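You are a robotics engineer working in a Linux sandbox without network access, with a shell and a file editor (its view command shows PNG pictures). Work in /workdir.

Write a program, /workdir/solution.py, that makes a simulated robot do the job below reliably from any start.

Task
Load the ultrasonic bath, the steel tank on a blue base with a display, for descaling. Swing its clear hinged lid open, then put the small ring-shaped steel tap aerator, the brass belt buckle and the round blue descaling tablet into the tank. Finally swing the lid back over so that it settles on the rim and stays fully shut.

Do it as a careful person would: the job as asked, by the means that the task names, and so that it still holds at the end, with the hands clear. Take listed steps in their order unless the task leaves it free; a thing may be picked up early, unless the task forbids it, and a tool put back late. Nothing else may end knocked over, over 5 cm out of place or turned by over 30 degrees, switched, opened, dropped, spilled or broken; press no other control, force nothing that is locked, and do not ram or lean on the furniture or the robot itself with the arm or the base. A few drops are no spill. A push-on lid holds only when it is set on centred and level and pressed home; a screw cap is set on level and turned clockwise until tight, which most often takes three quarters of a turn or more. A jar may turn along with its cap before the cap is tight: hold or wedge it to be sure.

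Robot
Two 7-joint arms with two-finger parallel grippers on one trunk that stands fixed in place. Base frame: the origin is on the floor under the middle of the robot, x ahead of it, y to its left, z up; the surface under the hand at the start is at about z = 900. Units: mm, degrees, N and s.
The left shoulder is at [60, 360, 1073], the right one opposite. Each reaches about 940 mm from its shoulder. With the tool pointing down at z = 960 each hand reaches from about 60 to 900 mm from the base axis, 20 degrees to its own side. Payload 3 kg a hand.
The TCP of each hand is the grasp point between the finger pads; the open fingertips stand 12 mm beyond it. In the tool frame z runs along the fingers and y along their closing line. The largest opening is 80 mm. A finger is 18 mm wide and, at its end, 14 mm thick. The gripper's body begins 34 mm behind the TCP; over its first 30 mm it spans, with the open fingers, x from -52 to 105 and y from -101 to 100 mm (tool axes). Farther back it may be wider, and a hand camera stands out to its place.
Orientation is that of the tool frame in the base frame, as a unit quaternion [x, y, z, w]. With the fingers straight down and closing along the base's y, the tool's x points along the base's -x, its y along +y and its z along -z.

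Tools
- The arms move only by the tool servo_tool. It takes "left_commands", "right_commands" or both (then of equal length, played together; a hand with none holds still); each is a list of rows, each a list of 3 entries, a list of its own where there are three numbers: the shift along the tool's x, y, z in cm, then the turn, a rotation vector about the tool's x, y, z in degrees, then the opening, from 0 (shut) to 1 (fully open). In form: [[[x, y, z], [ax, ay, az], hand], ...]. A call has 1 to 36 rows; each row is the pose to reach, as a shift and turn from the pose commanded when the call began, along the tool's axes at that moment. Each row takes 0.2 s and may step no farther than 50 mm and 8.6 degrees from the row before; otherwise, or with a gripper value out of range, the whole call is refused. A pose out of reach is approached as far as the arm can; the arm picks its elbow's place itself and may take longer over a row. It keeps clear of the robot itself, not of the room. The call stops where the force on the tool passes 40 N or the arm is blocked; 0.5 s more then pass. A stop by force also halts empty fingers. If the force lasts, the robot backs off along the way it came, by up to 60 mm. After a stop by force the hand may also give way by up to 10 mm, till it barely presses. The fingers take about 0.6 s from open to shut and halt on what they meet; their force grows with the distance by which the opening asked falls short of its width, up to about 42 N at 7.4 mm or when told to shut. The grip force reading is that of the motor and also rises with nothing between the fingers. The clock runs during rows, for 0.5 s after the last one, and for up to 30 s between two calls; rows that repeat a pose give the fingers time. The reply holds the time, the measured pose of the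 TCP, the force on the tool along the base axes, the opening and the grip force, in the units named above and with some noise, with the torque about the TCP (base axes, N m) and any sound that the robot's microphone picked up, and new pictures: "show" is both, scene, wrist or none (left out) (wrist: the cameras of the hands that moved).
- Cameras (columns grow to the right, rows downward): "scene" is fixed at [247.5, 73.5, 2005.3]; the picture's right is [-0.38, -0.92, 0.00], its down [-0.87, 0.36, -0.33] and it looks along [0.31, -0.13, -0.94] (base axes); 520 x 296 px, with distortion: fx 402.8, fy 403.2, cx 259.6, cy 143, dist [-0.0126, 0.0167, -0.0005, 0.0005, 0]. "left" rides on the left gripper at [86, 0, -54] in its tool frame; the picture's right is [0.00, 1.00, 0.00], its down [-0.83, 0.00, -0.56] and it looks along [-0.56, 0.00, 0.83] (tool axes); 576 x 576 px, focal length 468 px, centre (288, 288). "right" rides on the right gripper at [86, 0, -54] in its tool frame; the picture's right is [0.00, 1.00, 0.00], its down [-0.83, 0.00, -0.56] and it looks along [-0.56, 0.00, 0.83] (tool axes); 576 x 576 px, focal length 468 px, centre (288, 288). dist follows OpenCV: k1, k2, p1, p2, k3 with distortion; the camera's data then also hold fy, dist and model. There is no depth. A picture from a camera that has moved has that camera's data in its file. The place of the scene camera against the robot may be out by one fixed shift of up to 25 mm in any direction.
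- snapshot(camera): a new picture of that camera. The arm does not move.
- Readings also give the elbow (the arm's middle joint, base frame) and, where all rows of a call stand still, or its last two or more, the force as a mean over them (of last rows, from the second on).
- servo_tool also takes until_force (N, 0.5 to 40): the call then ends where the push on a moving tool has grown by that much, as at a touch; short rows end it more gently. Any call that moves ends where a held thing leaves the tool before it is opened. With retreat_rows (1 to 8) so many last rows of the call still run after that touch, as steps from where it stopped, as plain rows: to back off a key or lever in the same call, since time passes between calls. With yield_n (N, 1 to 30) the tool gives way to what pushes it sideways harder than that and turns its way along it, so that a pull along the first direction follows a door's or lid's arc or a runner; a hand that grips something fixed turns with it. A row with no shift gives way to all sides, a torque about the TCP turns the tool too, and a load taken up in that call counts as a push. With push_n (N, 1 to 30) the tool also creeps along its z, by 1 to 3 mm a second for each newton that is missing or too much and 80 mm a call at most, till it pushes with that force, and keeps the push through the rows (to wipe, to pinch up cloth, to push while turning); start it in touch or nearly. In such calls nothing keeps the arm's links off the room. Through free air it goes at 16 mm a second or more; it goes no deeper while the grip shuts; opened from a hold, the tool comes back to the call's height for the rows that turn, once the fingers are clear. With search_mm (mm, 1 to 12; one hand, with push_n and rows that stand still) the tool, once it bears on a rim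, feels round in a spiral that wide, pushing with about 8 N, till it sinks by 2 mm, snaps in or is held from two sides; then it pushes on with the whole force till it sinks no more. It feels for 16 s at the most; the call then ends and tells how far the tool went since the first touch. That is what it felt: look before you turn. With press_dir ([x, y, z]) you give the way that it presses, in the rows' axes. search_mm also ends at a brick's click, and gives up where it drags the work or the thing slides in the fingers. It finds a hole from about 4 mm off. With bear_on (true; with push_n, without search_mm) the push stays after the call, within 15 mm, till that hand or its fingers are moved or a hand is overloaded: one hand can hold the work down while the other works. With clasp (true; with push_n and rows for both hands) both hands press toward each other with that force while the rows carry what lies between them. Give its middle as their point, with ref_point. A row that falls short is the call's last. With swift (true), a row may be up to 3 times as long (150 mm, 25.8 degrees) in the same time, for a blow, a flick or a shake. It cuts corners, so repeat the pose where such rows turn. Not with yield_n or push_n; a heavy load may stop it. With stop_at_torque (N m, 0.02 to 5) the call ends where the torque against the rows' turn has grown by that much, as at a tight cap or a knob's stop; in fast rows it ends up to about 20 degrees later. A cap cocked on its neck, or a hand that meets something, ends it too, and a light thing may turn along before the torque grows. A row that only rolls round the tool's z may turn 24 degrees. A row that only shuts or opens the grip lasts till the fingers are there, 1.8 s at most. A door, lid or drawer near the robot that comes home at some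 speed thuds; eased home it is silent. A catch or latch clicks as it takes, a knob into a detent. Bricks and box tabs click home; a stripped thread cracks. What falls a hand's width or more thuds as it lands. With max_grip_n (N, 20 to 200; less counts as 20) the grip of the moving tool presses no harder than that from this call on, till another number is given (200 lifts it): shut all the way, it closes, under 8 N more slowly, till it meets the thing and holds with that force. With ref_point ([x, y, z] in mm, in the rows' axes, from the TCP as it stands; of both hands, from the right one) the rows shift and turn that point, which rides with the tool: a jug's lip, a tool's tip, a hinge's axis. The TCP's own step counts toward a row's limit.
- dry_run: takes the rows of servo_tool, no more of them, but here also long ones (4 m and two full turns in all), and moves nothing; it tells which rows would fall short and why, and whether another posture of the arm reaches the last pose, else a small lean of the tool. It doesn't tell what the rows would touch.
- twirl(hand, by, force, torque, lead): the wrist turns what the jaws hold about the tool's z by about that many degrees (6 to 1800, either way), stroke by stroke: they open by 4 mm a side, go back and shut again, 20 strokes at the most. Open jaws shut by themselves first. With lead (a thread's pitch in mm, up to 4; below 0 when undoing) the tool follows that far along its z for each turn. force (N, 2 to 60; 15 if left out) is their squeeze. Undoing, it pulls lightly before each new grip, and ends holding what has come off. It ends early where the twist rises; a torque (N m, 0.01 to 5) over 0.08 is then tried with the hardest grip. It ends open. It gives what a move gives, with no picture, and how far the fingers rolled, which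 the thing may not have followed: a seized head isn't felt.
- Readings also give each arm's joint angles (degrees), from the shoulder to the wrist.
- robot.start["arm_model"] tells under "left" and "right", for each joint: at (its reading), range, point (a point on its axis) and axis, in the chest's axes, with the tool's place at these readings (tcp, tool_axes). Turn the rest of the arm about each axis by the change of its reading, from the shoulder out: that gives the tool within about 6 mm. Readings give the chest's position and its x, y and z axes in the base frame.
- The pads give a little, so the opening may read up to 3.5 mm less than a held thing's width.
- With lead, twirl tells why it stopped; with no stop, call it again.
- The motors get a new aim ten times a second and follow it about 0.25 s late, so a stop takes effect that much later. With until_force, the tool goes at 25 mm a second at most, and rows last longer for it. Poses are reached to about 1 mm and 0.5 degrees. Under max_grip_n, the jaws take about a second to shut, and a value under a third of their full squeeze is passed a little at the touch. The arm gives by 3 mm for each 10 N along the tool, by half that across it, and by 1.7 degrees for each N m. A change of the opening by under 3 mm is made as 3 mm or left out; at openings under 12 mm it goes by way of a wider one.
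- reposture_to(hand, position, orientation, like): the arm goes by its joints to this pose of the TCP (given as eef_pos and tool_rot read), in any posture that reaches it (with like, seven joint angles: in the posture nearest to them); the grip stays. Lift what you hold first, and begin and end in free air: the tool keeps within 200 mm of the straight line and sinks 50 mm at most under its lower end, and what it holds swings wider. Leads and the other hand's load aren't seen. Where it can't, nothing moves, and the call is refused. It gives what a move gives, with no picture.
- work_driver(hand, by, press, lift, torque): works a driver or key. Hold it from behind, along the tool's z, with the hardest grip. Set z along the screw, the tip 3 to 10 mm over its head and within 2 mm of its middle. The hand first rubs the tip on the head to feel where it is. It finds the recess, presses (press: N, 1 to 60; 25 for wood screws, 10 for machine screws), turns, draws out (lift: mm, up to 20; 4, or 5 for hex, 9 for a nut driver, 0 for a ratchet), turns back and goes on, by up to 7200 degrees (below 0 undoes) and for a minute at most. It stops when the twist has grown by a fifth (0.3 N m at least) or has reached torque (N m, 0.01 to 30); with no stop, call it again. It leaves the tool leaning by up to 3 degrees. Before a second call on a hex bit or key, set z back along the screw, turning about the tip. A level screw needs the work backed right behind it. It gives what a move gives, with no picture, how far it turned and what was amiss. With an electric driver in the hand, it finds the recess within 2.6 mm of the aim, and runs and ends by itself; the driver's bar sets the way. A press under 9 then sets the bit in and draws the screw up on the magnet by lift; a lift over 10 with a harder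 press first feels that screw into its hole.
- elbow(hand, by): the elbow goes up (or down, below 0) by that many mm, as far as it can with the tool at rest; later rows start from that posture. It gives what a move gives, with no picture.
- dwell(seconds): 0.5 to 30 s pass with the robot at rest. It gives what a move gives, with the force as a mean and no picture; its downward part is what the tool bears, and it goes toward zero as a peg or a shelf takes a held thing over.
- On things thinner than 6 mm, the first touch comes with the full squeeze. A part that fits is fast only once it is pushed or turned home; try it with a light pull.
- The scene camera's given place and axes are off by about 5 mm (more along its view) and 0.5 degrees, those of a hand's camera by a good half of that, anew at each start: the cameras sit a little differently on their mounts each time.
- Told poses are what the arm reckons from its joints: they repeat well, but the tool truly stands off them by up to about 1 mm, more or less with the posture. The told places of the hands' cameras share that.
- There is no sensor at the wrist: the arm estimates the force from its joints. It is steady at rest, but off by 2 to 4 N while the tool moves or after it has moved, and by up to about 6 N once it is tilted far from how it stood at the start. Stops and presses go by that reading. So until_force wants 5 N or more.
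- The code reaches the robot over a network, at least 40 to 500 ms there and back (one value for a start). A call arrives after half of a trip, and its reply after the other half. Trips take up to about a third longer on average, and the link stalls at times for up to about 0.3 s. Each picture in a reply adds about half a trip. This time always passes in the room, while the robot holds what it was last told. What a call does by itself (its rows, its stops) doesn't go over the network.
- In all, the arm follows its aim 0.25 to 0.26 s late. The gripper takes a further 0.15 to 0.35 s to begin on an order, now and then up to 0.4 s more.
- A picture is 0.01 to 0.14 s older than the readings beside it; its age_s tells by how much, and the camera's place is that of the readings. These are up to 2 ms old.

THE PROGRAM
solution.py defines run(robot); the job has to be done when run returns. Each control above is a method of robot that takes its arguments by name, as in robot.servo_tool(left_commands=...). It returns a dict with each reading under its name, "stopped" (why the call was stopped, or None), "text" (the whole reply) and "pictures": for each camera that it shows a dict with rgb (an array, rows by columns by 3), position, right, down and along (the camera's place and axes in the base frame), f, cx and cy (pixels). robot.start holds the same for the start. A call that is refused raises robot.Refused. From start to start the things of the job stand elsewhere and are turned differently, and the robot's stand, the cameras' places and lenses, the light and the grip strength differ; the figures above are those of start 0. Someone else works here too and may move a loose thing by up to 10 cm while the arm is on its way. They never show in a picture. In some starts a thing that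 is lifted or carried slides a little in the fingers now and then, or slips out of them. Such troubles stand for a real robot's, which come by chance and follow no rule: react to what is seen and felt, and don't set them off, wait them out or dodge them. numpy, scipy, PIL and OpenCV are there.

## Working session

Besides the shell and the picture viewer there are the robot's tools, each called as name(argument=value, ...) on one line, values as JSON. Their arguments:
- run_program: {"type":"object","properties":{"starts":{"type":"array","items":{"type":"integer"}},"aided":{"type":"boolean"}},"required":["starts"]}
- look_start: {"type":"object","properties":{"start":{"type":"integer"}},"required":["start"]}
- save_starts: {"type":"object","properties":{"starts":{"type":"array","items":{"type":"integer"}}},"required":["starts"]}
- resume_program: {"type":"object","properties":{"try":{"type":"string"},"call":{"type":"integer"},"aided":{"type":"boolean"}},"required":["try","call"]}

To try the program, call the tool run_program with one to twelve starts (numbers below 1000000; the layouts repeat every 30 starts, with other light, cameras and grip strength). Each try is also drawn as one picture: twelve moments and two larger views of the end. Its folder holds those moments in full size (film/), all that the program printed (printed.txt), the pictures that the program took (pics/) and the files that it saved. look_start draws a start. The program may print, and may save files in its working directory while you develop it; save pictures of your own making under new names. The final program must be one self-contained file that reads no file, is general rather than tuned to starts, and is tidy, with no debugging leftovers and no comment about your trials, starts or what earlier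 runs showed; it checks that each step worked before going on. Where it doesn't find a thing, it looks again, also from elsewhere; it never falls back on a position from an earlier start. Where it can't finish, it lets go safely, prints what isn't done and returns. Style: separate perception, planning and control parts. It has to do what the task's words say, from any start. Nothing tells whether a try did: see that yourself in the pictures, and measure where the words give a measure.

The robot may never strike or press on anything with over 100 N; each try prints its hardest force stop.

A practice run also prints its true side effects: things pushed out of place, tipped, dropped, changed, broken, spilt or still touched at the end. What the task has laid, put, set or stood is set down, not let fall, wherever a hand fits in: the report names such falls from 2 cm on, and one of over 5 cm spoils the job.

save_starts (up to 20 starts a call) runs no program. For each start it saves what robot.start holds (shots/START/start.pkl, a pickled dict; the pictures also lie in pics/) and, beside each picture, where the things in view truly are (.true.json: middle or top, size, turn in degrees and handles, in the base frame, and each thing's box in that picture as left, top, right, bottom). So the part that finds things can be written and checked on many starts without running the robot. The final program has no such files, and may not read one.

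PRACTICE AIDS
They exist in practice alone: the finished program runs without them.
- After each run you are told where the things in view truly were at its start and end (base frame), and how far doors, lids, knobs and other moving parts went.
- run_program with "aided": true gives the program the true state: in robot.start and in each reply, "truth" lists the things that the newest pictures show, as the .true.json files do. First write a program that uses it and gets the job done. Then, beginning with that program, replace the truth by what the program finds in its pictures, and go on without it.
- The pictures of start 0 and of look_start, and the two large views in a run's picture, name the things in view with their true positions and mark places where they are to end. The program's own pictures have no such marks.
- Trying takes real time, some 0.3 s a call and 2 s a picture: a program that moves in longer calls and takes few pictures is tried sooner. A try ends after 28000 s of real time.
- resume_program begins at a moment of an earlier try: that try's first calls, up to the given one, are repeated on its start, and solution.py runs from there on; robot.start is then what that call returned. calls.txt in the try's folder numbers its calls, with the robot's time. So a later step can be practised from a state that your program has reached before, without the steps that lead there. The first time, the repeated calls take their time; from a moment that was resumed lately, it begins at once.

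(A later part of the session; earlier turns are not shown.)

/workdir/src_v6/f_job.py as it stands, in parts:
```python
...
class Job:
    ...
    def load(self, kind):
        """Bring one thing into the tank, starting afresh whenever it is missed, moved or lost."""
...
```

View /workdir/view/a.jpg

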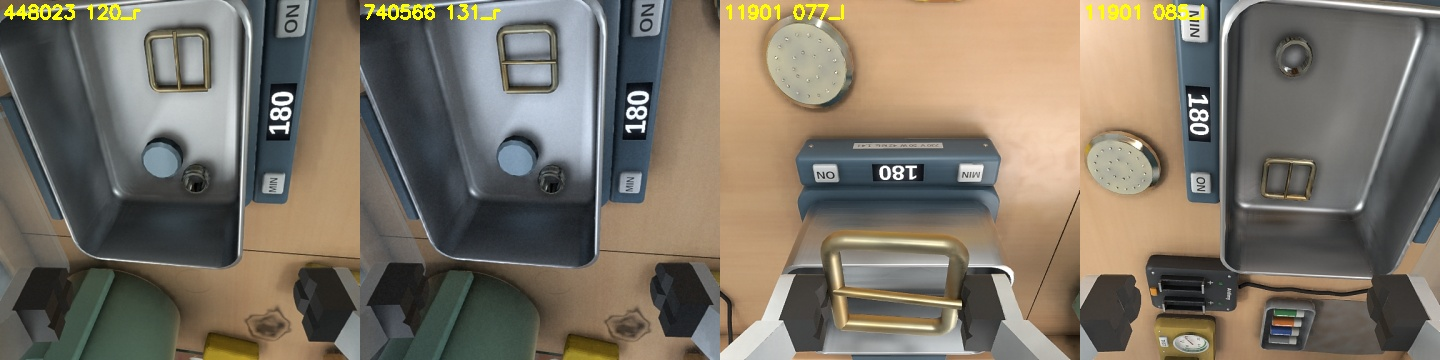

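run_program(starts=[610465,891764,470794,638105,359198,345712,570478,237249,452850,506286])

```text
start 610465: the program ran to its end; ended at 254 s after 115 calls; force stops 0; side effects: none; picture: runs/045_start610465/film.png
truly, at the start (base frame, mm): ultrasonic bath lid middle [745.0, -20.0, 1041.0], turned to -0.0 degrees (shut 0.0, open 105.0); tap aerator middle [546.0, 125.0, 908.0], turned 164.0 degrees; ultrasonic bath top [750.0, -20.0, 954.0], turned -90.0 degrees; brass belt buckle middle [539.0, -205.0, 904.0], turned -16.0 degrees; descaling tablet middle [393.0, -238.0, 908.0], turned -87.0 degrees
truly, at the end (base frame, mm): ultrasonic bath lid middle [741.0, -19.0, 1041.0], turned to -0.0 degrees (shut 0.0, open 105.0); tap aerator middle [726.0, 43.0, 962.0], turned 130.0 degrees; ultrasonic bath top [746.0, -19.0, 954.0], turned -90.0 degrees; brass belt buckle middle [731.0, -61.0, 958.0], turned -91.0 degrees; descaling tablet middle [748.0, 13.0, 962.0], turned -88.0 degrees; nail brush middle [510.0, 460.0, 917.0], turned -75.0 degrees; battery tester button middle [576.0, -434.0, 927.0], slid to -0.0 (shut 0.0, open 3.0); battery charger refresh button middle [575.0, -300.0, 925.0], slid to -0.0 (shut 0.0, open 3.0); sponge middle [550.0, 250.0, 916.0]; battery tester middle [610.0, -460.0, 919.0], turned -90.0 degrees; wind-up torch crank middle [568.0, -658.0, 966.0], turned to 0.0 degrees (shut 0.0, open 360.0); battery charger middle [630.0, -300.0, 918.0], turned -90.0 degrees; wind-up torch switch switch middle [609.0, -601.0, 941.0], turned to -0.0 degrees (shut 0.0, open 20.0)
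truly, parts that move: ultrasonic bath lid turns from 0 (shut) to 105 (open) degrees: -0 at the start, -0 to 101.7 on the way, -0 at the end; battery charger refresh button slides from 0 (shut) to 3 (open) mm: -0 at the start, -0 to -0 on the way, -0 at the end; ultrasonic bath time button slides from 0 (shut) to 3 (open) mm: -0 at the start, -0 to -0 on the way, -0 at the end; ultrasonic bath start button slides from 0 (shut) to 3 (open) mm: -0 at the start, -0 to -0 on the way, -0 at the end; left top drawer slides from 0 (shut) to 380 (open) mm: 0 at the start, 0 to 0 on the way, 0 at the end; crank washer crank turns from 0 (shut) to 360 (open) degrees: 0 at the start, 0 to 0 on the way, 0 at the end; battery tester button slides from 0 (shut) to 3 (open) mm: -0 at the start, -0 to -0 on the way, -0 at the end; middle top drawer slides from 0 (shut) to 380 (open) mm: 0 at the start, 0 to 0 on the way, 0 at the end
The bath is loaded and its lid is shut.

start 891764: the program ran to its end; ended at 298 s after 118 calls; force stops 0; side effects: none; picture: runs/045_start891764/film.png
truly, at the start (base frame, mm): ultrasonic bath lid middle [745.0, 30.0, 1041.0], turned to -0.0 degrees (shut 0.0, open 105.0); tap aerator middle [617.0, 214.0, 908.0], turned -38.0 degrees; ultrasonic bath top [750.0, 30.0, 954.0], turned -90.0 degrees; brass belt buckle middle [578.0, 63.0, 904.0], turned -86.0 degrees; descaling tablet middle [463.0, -104.0, 908.0], turned 117.0 degrees; ultrasonic bath start button middle [652.0, -40.0, 946.0], slid to -0.0 (shut 0.0, open 3.0); shower rose middle [560.0, -50.0, 908.0], turned -50.0 degrees; battery charger refresh button middle [575.0, -250.0, 925.0], slid to -0.0 (shut 0.0, open 3.0)
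truly, at the end (base frame, mm): ultrasonic bath lid middle [741.0, 27.0, 1041.0], turned to -0.0 degrees (shut 0.0, open 105.0); tap aerator middle [723.0, 83.0, 962.0], turned -131.0 degrees; ultrasonic bath top [746.0, 27.0, 954.0], turned -91.0 degrees; brass belt buckle middle [726.0, -22.0, 958.0], turned -92.0 degrees; descaling tablet middle [749.0, 58.0, 962.0], turned 50.0 degrees; battery tester button middle [576.0, -384.0, 927.0], slid to -0.0 (shut 0.0, open 3.0); sponge middle [550.0, 300.0, 916.0]; wind-up torch crank middle [567.0, -608.0, 966.0], turned to 0.0 degrees (shut 0.0, open 360.0); battery charger refresh button middle [575.0, -250.0, 925.0], slid to -0.0 (shut 0.0, open 3.0); battery tester middle [610.0, -410.0, 919.0], turned -90.0 degrees; wind-up torch switch switch middle [609.0, -551.0, 941.0], turned to -0.0 degrees (shut 0.0, open 20.0); wind-up torch middle [601.0, -585.0, 920.0], turned -104.0 degrees; battery charger middle [630.0, -250.0, 918.0], turned -90.0 degrees
truly, parts that move: ultrasonic bath lid turns from 0 (shut) to 105 (open) degrees: -0 at the start, -0 to 101.6 on the way, -0 at the end; ultrasonic bath start button slides from 0 (shut) to 3 (open) mm: -0 at the start, -0 to -0 on the way, -0 at the end; battery charger refresh button slides from 0 (shut) to 3 (open) mm: -0 at the start, -0 to -0 on the way, -0 at the end; battery tester button slides from 0 (shut) to 3 (open) mm: -0 at the start, -0 to -0 on the way, -0 at the end; ultrasonic bath time button slides from 0 (shut) to 3 (open) mm: -0 at the start, -0 to -0 on the way, -0 at the end; tea towel holder bottom arm turns from 0 (shut) to 80 (open) degrees: 8 at the start, 8 to 8 on the way, 8 at the end; tea towel holder second arm turns from 0 (shut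) to 80 (open) degrees: 13 at the start, 13 to 13 on the way, 13 at the end; tea towel holder third arm turns from 0 (shut) to 80 (open) degrees: 18 at the start, 18 to 18 on the way, 18 at the end
The bath is loaded and its lid is shut.

start 470794: the program ran to its end; ended at 341 s after 166 calls; force stops 0; side effects: none; picture: runs/045_start470794/film.png
truly, at the start (base frame, mm): ultrasonic bath lid middle [695.0, 80.0, 1041.0], turned to -0.0 degrees (shut 0.0, open 105.0); tap aerator middle [522.0, 263.0, 908.0], turned 66.0 degrees; brass belt buckle middle [599.0, 266.0, 904.0], turned -31.0 degrees; descaling tablet middle [363.0, -162.0, 908.0], turned 7.0 degrees
truly, at the end (base frame, mm): ultrasonic bath lid middle [691.0, 82.0, 1041.0], turned to -0.0 degrees (shut 0.0, open 105.0); tap aerator middle [668.0, 138.0, 962.0], turned -6.0 degrees; brass belt buckle middle [679.0, 37.0, 958.0], turned 90.0 degrees; descaling tablet middle [697.0, 115.0, 962.0], turned 6.0 degrees; wind-up torch crank middle [518.0, -558.0, 966.0], turned to 0.0 degrees (shut 0.0, open 360.0); battery tester button middle [526.0, -334.0, 927.0], slid to -0.0 (shut 0.0, open 3.0); sponge middle [500.0, 350.0, 916.0]; wind-up torch switch switch middle [559.0, -501.0, 941.0], turned to -0.0 degrees (shut 0.0, open 20.0); nail brush middle [460.0, 560.0, 917.0], turned -75.0 degrees; battery tester middle [560.0, -360.0, 919.0], turned -90.0 degrees; wind-up torch middle [551.0, -535.0, 920.0], turned -104.0 degrees; battery charger refresh button middle [525.0, -200.0, 925.0], slid to -0.0 (shut 0.0, open 3.0); battery charger middle [580.0, -200.0, 918.0], turned -90.0 degrees; ultrasonic bath time button middle [597.0, 151.0, 946.0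], slid to -0.0 (shut 0.0, open 3.0); yellow sponge middle [640.0, 560.0, 916.0]
truly, parts that move: ultrasonic bath lid turns from 0 (shut) to 105 (open) degrees: -0 at the start, -0 to 101.6 on the way, -0 at the end; ultrasonic bath time button slides from 0 (shut) to 3 (open) mm: -0 at the start, -0 to -0 on the way, -0 at the end; battery charger refresh button slides from 0 (shut) to 3 (open) mm: -0 at the start, -0 to -0 on the way, -0 at the end; battery tester button slides from 0 (shut) to 3 (open) mm: -0 at the start, -0 to -0 on the way, -0 at the end; wind-up torch switch switch turns from 0 (shut) to 20 (open) degrees: -0 at the start, -0 to -0 on the way, -0 at the end; ultrasonic bath start button slides from 0 (shut) to 3 (open) mm: -0 at the start, -0 to -0 on the way, -0 at the end; crank washer crank turns from 0 (shut) to 360 (open) degrees: 0 at the start, 0 to 0 on the way, 0 at the end; wind-up torch crank turns from 0 (shut) to 360 (open) degrees: 0 at the start, 0 to 0 on the way, 0 at the end
The belt buckle slipped out of the fingers.
The bath is loaded and its lid is shut.

start 638105: the program ran to its end; ended at 400 s after 168 calls; force stops 0; side effects: none; picture: runs/045_start638105/film.png
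truly, at the start (base frame, mm): ultrasonic bath lid middle [795.0, -20.0, 1041.0], turned to -0.0 degrees (shut 0.0, open 105.0); tap aerator middle [585.0, 92.0, 908.0], turned 170.0 degrees; ultrasonic bath top [800.0, -20.0, 954.0], turned -90.0 degrees; brass belt buckle middle [604.0, 9.0, 904.0], turned -46.0 degrees; descaling tablet middle [533.0, -333.0, 908.0], turned 86.0 degrees
truly, at the end (base frame, mm): ultrasonic bath lid middle [789.0, -18.0, 1041.0], turned to -0.0 degrees (shut 0.0, open 105.0); tap aerator middle [772.0, -79.0, 962.0], turned 169.0 degrees; ultrasonic bath top [794.0, -18.0, 954.0], turned -90.0 degrees; brass belt buckle middle [772.0, 24.0, 958.0], turned -86.0 degrees; descaling tablet middle [800.0, -50.0, 962.0], turned 82.0 degrees; nail brush middle [560.0, 460.0, 917.0], turned -75.0 degrees; battery tester button middle [626.0, -434.0, 927.0], slid to -0.0 (shut 0.0, open 3.0); battery charger refresh button middle [625.0, -300.0, 925.0], slid to -0.0 (shut 0.0, open 3.0); sponge middle [600.0, 250.0, 916.0]; battery tester middle [660.0, -460.0, 919.0], turned -90.0 degrees; wind-up torch crank middle [617.0, -658.0, 966.0], turned to 0.0 degrees (shut 0.0, open 360.0)
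truly, parts that move: ultrasonic bath lid turns from 0 (shut) to 105 (open) degrees: -0 at the start, -0 to 101.9 on the way, -0 at the end; battery tester button slides from 0 (shut) to 3 (open) mm: -0 at the start, -0 to -0 on the way, -0 at the end; battery charger refresh button slides from 0 (shut) to 3 (open) mm: -0 at the start, -0 to -0 on the way, -0 at the end; wind-up torch crank turns from 0 (shut) to 360 (open) degrees: 0 at the start, 0 to 0 on the way, 0 at the end; ultrasonic bath time button slides from 0 (shut) to 3 (open) mm: -0 at the start, -0 to -0 on the way, -0 at the end; ultrasonic bath start button slides from 0 (shut) to 3 (open) mm: -0 at the start, -0 to -0 on the way, -0 at the end; left top drawer slides from 0 (shut) to 380 (open) mm: 0 at the start, 0 to 0 on the way, 0 at the end; crank washer crank turns from 0 (shut) to 360 (open) degrees: 0 at the start, 0 to 0 on the way, 0 at the end
The belt buckle slipped out of the fingers.
The bath is loaded and its lid is shut.

start 359198: the program ran to its end; ended at 274 s after 127 calls; force stops 0; side effects: none; picture: runs/045_start359198/film.png
truly, at the start (base frame, mm): ultrasonic bath lid middle [695.0, 30.0, 1041.0], turned to -0.0 degrees (shut 0.0, open 105.0); tap aerator middle [616.0, 229.0, 908.0], turned -5.0 degrees; ultrasonic bath top [700.0, 30.0, 954.0], turned -90.0 degrees; brass belt buckle middle [505.0, 200.0, 904.0], turned 8.0 degrees; descaling tablet middle [288.0, -91.0, 908.0], turned 107.0 degrees; battery charger refresh button middle [525.0, -250.0, 925.0], slid to -0.0 (shut 0.0, open 3.0)
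truly, at the end (base frame, mm): ultrasonic bath lid middle [693.0, 28.0, 1041.0], turned to -0.0 degrees (shut 0.0, open 105.0); tap aerator middle [673.0, 83.0, 962.0], turned 84.0 degrees; ultrasonic bath top [698.0, 28.0, 954.0], turned -90.0 degrees; brass belt buckle middle [681.0, -19.0, 958.0], turned 89.0 degrees; descaling tablet middle [701.0, 62.0, 962.0], turned 17.0 degrees; battery tester button middle [526.0, -384.0, 927.0], slid to -0.0 (shut 0.0, open 3.0); nail brush middle [460.0, 510.0, 917.0], turned -75.0 degrees; sponge middle [500.0, 300.0, 916.0]; wind-up torch crank middle [517.0, -608.0, 966.0], turned to 0.0 degrees (shut 0.0, open 360.0); battery tester middle [560.0, -410.0, 919.0], turned -90.0 degrees; wind-up torch switch switch middle [559.0, -551.0, 941.0], turned to -0.0 degrees (shut 0.0, open 20.0); battery charger refresh button middle [525.0, -250.0, 925.0], slid to -0.0 (shut 0.0, open 3.0); wind-up torch middle [551.0, -585.0, 920.0], turned -104.0 degrees; battery charger middle [580.0, -250.0, 918.0], turned -90.0 degrees; yellow sponge middle [640.0, 510.0, 916.0]
truly, parts that move: ultrasonic bath lid turns from 0 (shut) to 105 (open) degrees: -0 at the start, -0 to 102 on the way, -0 at the end; battery charger refresh button slides from 0 (shut) to 3 (open) mm: -0 at the start, -0 to -0 on the way, -0 at the end; ultrasonic bath start button slides from 0 (shut) to 3 (open) mm: -0 at the start, -0 to -0 on the way, -0 at the end; battery tester button slides from 0 (shut) to 3 (open) mm: -0 at the start, -0 to -0 on the way, -0 at the end; ultrasonic bath time button slides from 0 (shut) to 3 (open) mm: -0 at the start, -0 to -0 on the way, -0 at the end; tea towel holder bottom arm turns from 0 (shut) to 80 (open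) degrees: 8 at the start, 8 to 8 on the way, 8 at the end; tea towel holder second arm turns from 0 (shut) to 80 (open) degrees: 13 at the start, 13 to 13 on the way, 13 at the end; crank washer crank turns from 0 (shut) to 360 (open) degrees: 0 at the start, 0 to 0 on the way, 0 at the end
The bath is loaded and its lid is shut.

start 345712: the program ran to its end; ended at 302 s after 129 calls; force stops 0; side effects: none; picture: runs/045_start345712/film.png
truly, at the start (base frame, mm): ultrasonic bath lid middle [745.0, 30.0, 1041.0], turned to -0.0 degrees (shut 0.0, open 105.0); tap aerator middle [536.0, 209.0, 908.0], turned 113.0 degrees; ultrasonic bath top [750.0, 30.0, 954.0], turned -90.0 degrees; brass belt buckle middle [588.0, 53.0, 904.0], turned -116.0 degrees; descaling tablet middle [516.0, -351.0, 908.0], turned -58.0 degrees
truly, at the end (base frame, mm): ultrasonic bath lid middle [743.0, 29.0, 1041.0], turned to -0.0 degrees (shut 0.0, open 105.0); tap aerator middle [723.0, 85.0, 962.0], turned 67.0 degrees; ultrasonic bath top [748.0, 29.0, 954.0], turned -90.0 degrees; brass belt buckle middle [732.0, -19.0, 958.0], turned -92.0 degrees; descaling tablet middle [752.0, 65.0, 962.0], turned -52.0 degrees; battery tester button middle [576.0, -384.0, 927.0], slid to -0.0 (shut 0.0, open 3.0); sponge middle [550.0, 300.0, 916.0]; wind-up torch crank middle [567.0, -608.0, 966.0], turned to 0.0 degrees (shut 0.0, open 360.0); battery tester middle [610.0, -410.0, 919.0], turned -90.0 degrees; battery charger refresh button middle [575.0, -250.0, 925.0], slid to -0.0 (shut 0.0, open 3.0); wind-up torch switch switch middle [609.0, -551.0, 941.0], turned to -0.0 degrees (shut 0.0, open 20.0); wind-up torch middle [601.0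, -585.0, 920.0], turned -104.0 degrees; battery charger middle [630.0, -250.0, 918.0], turned -90.0 degrees
truly, parts that move: ultrasonic bath lid turns from 0 (shut) to 105 (open) degrees: -0 at the start, -0 to 101.8 on the way, -0 at the end; battery charger refresh button slides from 0 (shut) to 3 (open) mm: -0 at the start, -0 to -0 on the way, -0 at the end; battery tester button slides from 0 (shut) to 3 (open) mm: -0 at the start, -0 to -0 on the way, -0 at the end; wind-up torch crank turns from 0 (shut) to 360 (open) degrees: 0 at the start, 0 to 0 on the way, 0 at the end; wind-up torch switch switch turns from 0 (shut) to 20 (open) degrees: -0 at the start, -0 to -0 on the way, -0 at the end; ultrasonic bath time button slides from 0 (shut) to 3 (open) mm: -0 at the start, -0 to -0 on the way, -0 at the end; ultrasonic bath start button slides from 0 (shut) to 3 (open) mm: -0 at the start, -0 to -0 on the way, -0 at the end; tea towel holder bottom arm turns from 0 (shut) to 80 (open) degrees: 8 at the start, 8 to 8 on the way, 8 at the end
The bath is loaded and its lid is shut.

start 570478: the program ran to its end; ended at 269 s after 116 calls; force stops 0; side effects: none; picture: runs/045_start570478/film.png
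truly, at the start (base frame, mm): ultrasonic bath lid middle [695.0, -20.0, 1041.0], turned to -0.0 degrees (shut 0.0, open 105.0); tap aerator middle [680.0, 138.0, 908.0], turned 69.0 degrees; ultrasonic bath top [700.0, -20.0, 954.0], turned -90.0 degrees; brass belt buckle middle [511.0, 0.0, 904.0], turned -70.0 degrees; descaling tablet middle [316.0, -242.0, 908.0], turned -91.0 degrees
truly, at the end (base frame, mm): ultrasonic bath lid middle [691.0, -22.0, 1041.0], turned to -0.0 degrees (shut 0.0, open 105.0); tap aerator middle [671.0, 31.0, 962.0], turned 158.0 degrees; ultrasonic bath top [696.0, -22.0, 954.0], turned -90.0 degrees; brass belt buckle middle [679.0, -70.0, 958.0], turned -90.0 degrees; descaling tablet middle [702.0, 10.0, 962.0], turned -103.0 degrees; battery tester button middle [526.0, -434.0, 927.0], slid to -0.0 (shut 0.0, open 3.0); battery charger refresh button middle [525.0, -300.0, 925.0], slid to -0.0 (shut 0.0, open 3.0); sponge middle [500.0, 250.0, 916.0]; battery tester middle [560.0, -460.0, 919.0], turned -90.0 degrees; battery charger middle [580.0, -300.0, 918.0], turned -90.0 degrees; wind-up torch crank middle [518.0, -658.0, 966.0], turned to 0.0 degrees (shut 0.0, open 360.0); wind-up torch switch switch middle [559.0, -601.0, 941.0], turned to -0.0 degrees (shut 0.0, open 20.0); wind-up torch middle [551.0, -635.0, 920.0], turned -104.0 degrees
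truly, parts that move: ultrasonic bath lid turns from 0 (shut) to 105 (open) degrees: -0 at the start, -0 to 102.4 on the way, -0 at the end; battery charger refresh button slides from 0 (shut) to 3 (open) mm: -0 at the start, -0 to -0 on the way, -0 at the end; ultrasonic bath start button slides from 0 (shut) to 3 (open) mm: -0 at the start, -0 to -0 on the way, -0 at the end; ultrasonic bath time button slides from 0 (shut) to 3 (open) mm: -0 at the start, -0 to -0 on the way, -0 at the end; tea towel holder bottom arm turns from 0 (shut) to 80 (open) degrees: 8 at the start, 8 to 8 on the way, 8 at the end; crank washer crank turns from 0 (shut) to 360 (open) degrees: 0 at the start, 0 to 0 on the way, 0 at the end; battery tester button slides from 0 (shut) to 3 (open) mm: -0 at the start, -0 to -0 on the way, -0 at the end; left top drawer slides from 0 (shut) to 380 (open) mm: 0 at the start, 0 to 0 on the way, 0 at the end
The bath is loaded and its lid is shut.

start 237249: the program ran to its end; ended at 255 s after 118 calls; force stops 0; side effects: none; picture: runs/045_start237249/film.png
truly, at the start (base frame, mm): ultrasonic bath lid middle [695.0, 30.0, 1041.0], turned to -0.0 degrees (shut 0.0, open 105.0); tap aerator middle [484.0, 227.0, 908.0], turned 72.0 degrees; ultrasonic bath top [700.0, 30.0, 954.0], turned -90.0 degrees; brass belt buckle middle [515.0, 103.0, 904.0], turned -118.0 degrees; descaling tablet middle [437.0, -193.0, 908.0], turned 52.0 degrees; tea towel holder bottom arm middle [856.0, 116.0, 1557.0], turned to 8.0 degrees (shut 0.0, open 80.0)
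truly, at the end (base frame, mm): ultrasonic bath lid middle [684.0, 28.0, 1041.0], turned to -0.0 degrees (shut 0.0, open 105.0); tap aerator middle [664.0, 84.0, 962.0], turned 159.0 degrees; ultrasonic bath top [690.0, 28.0, 954.0], turned -90.0 degrees; brass belt buckle middle [673.0, -19.0, 958.0], turned -91.0 degrees; descaling tablet middle [690.0, 61.0, 962.0], turned 52.0 degrees; battery tester button middle [526.0, -384.0, 927.0], slid to -0.0 (shut 0.0, open 3.0); nail brush middle [460.0, 510.0, 917.0], turned -75.0 degrees; sponge middle [500.0, 300.0, 916.0]; wind-up torch crank middle [517.0, -608.0, 966.0], turned to 0.0 degrees (shut 0.0, open 360.0); battery tester middle [560.0, -410.0, 919.0], turned -90.0 degrees; battery charger refresh button middle [525.0, -250.0, 925.0], slid to -0.0 (shut 0.0, open 3.0); wind-up torch switch switch middle [559.0, -551.0, 941.0], turned to -0.0 degrees (shut 0.0, open 20.0); wind-up torch middle [551.0, -585.0, 920.0], turned -104.0 degrees; battery charger middle [580.0, -250.0, 918.0], turned -90.0 degrees; yellow sponge middle [640.0, 510.0, 916.0]
truly, parts that move: ultrasonic bath lid turns from 0 (shut) to 105 (open) degrees: -0 at the start, -0 to 101.6 on the way, -0 at the end; tea towel holder bottom arm turns from 0 (shut) to 80 (open) degrees: 8 at the start, 8 to 8 on the way, 8 at the end; battery charger refresh button slides from 0 (shut) to 3 (open) mm: -0 at the start, -0 to -0 on the way, -0 at the end; battery tester button slides from 0 (shut) to 3 (open) mm: -0 at the start, -0 to -0 on the way, -0 at the end; wind-up torch crank turns from 0 (shut) to 360 (open) degrees: 0 at the start, 0 to 0 on the way, 0 at the end; wind-up torch switch switch turns from 0 (shut) to 20 (open) degrees: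 -0 at the start, -0 to -0 on the way, -0 at the end; ultrasonic bath time button slides from 0 (shut) to 3 (open) mm: -0 at the start, -0 to -0 on the way, -0 at the end; ultrasonic bath start button slides from 0 (shut) to 3 (open) mm: -0 at the start, -0 to -0 on the way, -0 at the end
The bath is loaded and its lid is shut.

start 452850: the program ran to its end; ended at 258 s after 120 calls; force stops 0; side effects: none; picture: runs/045_start452850/film.png
truly, at the start (base frame, mm): ultrasonic bath lid middle [745.0, 80.0, 1041.0], turned to -0.0 degrees (shut 0.0, open 105.0); tap aerator middle [782.0, 240.0, 908.0], turned 102.0 degrees; ultrasonic bath top [750.0, 80.0, 954.0], turned -90.0 degrees; brass belt buckle middle [561.0, 100.0, 904.0], turned -70.0 degrees; descaling tablet middle [415.0, -225.0, 908.0], turned 170.0 degrees; battery charger refresh button middle [575.0, -200.0, 925.0], slid to -0.0 (shut 0.0, open 3.0)
truly, at the end (base frame, mm): ultrasonic bath lid middle [740.0, 77.0, 1041.0], turned to -0.0 degrees (shut 0.0, open 105.0); tap aerator middle [721.0, 132.0, 962.0], turned 178.0 degrees; ultrasonic bath top [745.0, 77.0, 954.0], turned -90.0 degrees; brass belt buckle middle [728.0, 30.0, 958.0], turned -90.0 degrees; descaling tablet middle [749.0, 109.0, 962.0], turned 171.0 degrees; wind-up torch crank middle [568.0, -558.0, 966.0], turned to 0.0 degrees (shut 0.0, open 360.0); sponge middle [550.0, 350.0, 916.0]; battery tester button middle [576.0, -334.0, 927.0], slid to -0.0 (shut 0.0, open 3.0); nail brush middle [510.0, 560.0, 917.0], turned -75.0 degrees; wind-up torch switch switch middle [609.0, -501.0, 941.0], turned to -0.0 degrees (shut 0.0, open 20.0); battery tester middle [610.0, -360.0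, 919.0], turned -90.0 degrees; wind-up torch middle [601.0, -535.0, 920.0], turned -104.0 degrees; battery charger refresh button middle [575.0, -200.0, 925.0], slid to -0.0 (shut 0.0, open 3.0); yellow duster middle [387.0, 119.0, 901.0], its own corners [[256.0, 235.0, 901.0], [268.0, -4.0, 901.0], [510.0, 6.0, 901.0], [498.0, 245.0, 901.0]], 100% lying open
truly, parts that move: ultrasonic bath lid turns from 0 (shut) to 105 (open) degrees: -0 at the start, -0 to 101.9 on the way, -0 at the end; battery charger refresh button slides from 0 (shut) to 3 (open) mm: -0 at the start, -0 to -0 on the way, -0 at the end; battery tester button slides from 0 (shut) to 3 (open) mm: -0 at the start, -0 to -0 on the way, -0 at the end; wind-up torch switch switch turns from 0 (shut) to 20 (open) degrees: -0 at the start, -0 to -0 on the way, -0 at the end; ultrasonic bath time button slides from 0 (shut) to 3 (open) mm: -0 at the start, -0 to -0 on the way, -0 at the end; ultrasonic bath start button slides from 0 (shut) to 3 (open) mm: -0 at the start, -0 to -0 on the way, -0 at the end; tea towel holder bottom arm turns from 0 (shut) to 80 (open) degrees: 8 at the start, 8 to 8 on the way, 8 at the end; crank washer crank turns from 0 (shut) to 360 (open) degrees: 0 at the start, 0 to 0 on the way, 0 at the end
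The bath is loaded and its lid is shut.

start 506286: the program ran to its end; ended at 283 s after 119 calls; force stops 0; side effects: none; picture: runs/045_start506286/film.png
truly, at the start (base frame, mm): ultrasonic bath lid middle [695.0, 30.0, 1041.0], turned to -0.0 degrees (shut 0.0, open 105.0); tap aerator middle [534.0, 155.0, 908.0], turned 80.0 degrees; ultrasonic bath top [700.0, 30.0, 954.0], turned -90.0 degrees; brass belt buckle middle [533.0, 67.0, 904.0], turned 74.0 degrees; descaling tablet middle [460.0, -178.0, 908.0], turned -52.0 degrees
truly, at the end (base frame, mm): ultrasonic bath lid middle [692.0, 27.0, 1041.0], turned to -0.0 degrees (shut 0.0, open 105.0); ultrasonic bath top [697.0, 27.0, 954.0], turned -91.0 degrees; brass belt buckle middle [678.0, -20.0, 958.0], turned 89.0 degrees; descaling tablet middle [700.0, 60.0, 962.0], turned -52.0 degrees; battery tester button middle [526.0, -384.0, 927.0], slid to -0.0 (shut 0.0, open 3.0); nail brush middle [460.0, 510.0, 917.0], turned -75.0 degrees; sponge middle [500.0, 300.0, 916.0]; wind-up torch crank middle [518.0, -608.0, 966.0], turned to 0.0 degrees (shut 0.0, open 360.0); battery tester middle [560.0, -410.0, 919.0], turned -90.0 degrees; battery charger refresh button middle [525.0, -250.0, 925.0], slid to -0.0 (shut 0.0, open 3.0); wind-up torch switch switch middle [559.0, -551.0, 941.0], turned to -0.0 degrees (shut 0.0, open 20.0); wind-up torch middle [551.0, -585.0, 920.0], turned -104.0 degrees; battery charger middle [580.0, -250.0, 918.0], turned -90.0 degrees; yellow sponge middle [640.0, 510.0, 916.0]
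truly, parts that move: ultrasonic bath lid turns from 0 (shut) to 105 (open) degrees: -0 at the start, -0 to 101.7 on the way, -0 at the end; battery charger refresh button slides from 0 (shut) to 3 (open) mm: -0 at the start, -0 to -0 on the way, -0 at the end; battery tester button slides from 0 (shut) to 3 (open) mm: -0 at the start, -0 to -0 on the way, -0 at the end; wind-up torch crank turns from 0 (shut) to 360 (open) degrees: 0 at the start, 0 to 0 on the way, 0 at the end; wind-up torch switch switch turns from 0 (shut) to 20 (open) degrees: -0 at the start, -0 to -0 on the way, -0 at the end; ultrasonic bath time button slides from 0 (shut) to 3 (open) mm: -0 at the start, -0 to -0 on the way, -0 at the end; ultrasonic bath start button slides from 0 (shut) to 3 (open) mm: -0 at the start, -0 to -0 on the way, -0 at the end; left top drawer slides from 0 (shut) to 380 (open) mm: 0 at the start, 0 to 0 on the way, 0 at the end
The bath is loaded and its lid is shut.
```

```bash
cd /workdir && cat > dev/ends2.py <<'EOF'
import sys,glob,os,json,cv2,numpy as np
ims=[]
for d in sorted(glob.glob(f'runs/{sys.argv[1]}_start*'),key=lambda s:int(s.split('start')[1])):
    P=[p for p in sorted(glob.glob(d+'/pics/*.png')) if 'scene' not in p and abs(json.load(open(p[:-3]+'json'))['right'][0])>0.9]
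    im=cv2.resize(cv2.imread(P[-1]),(260,260),interpolation=cv2.INTER_AREA)
    cv2.putText(im,d.split('start')[1],(5,20),0,0.7,(0,255,255),2); ims.append(im)
cv2.imwrite('view/m.jpg',np.vstack([np.hstack(ims[:5]),np.hstack(ims[5:])]))
EOF
python dev/ends2.py 045
```

```text
(no output)
```

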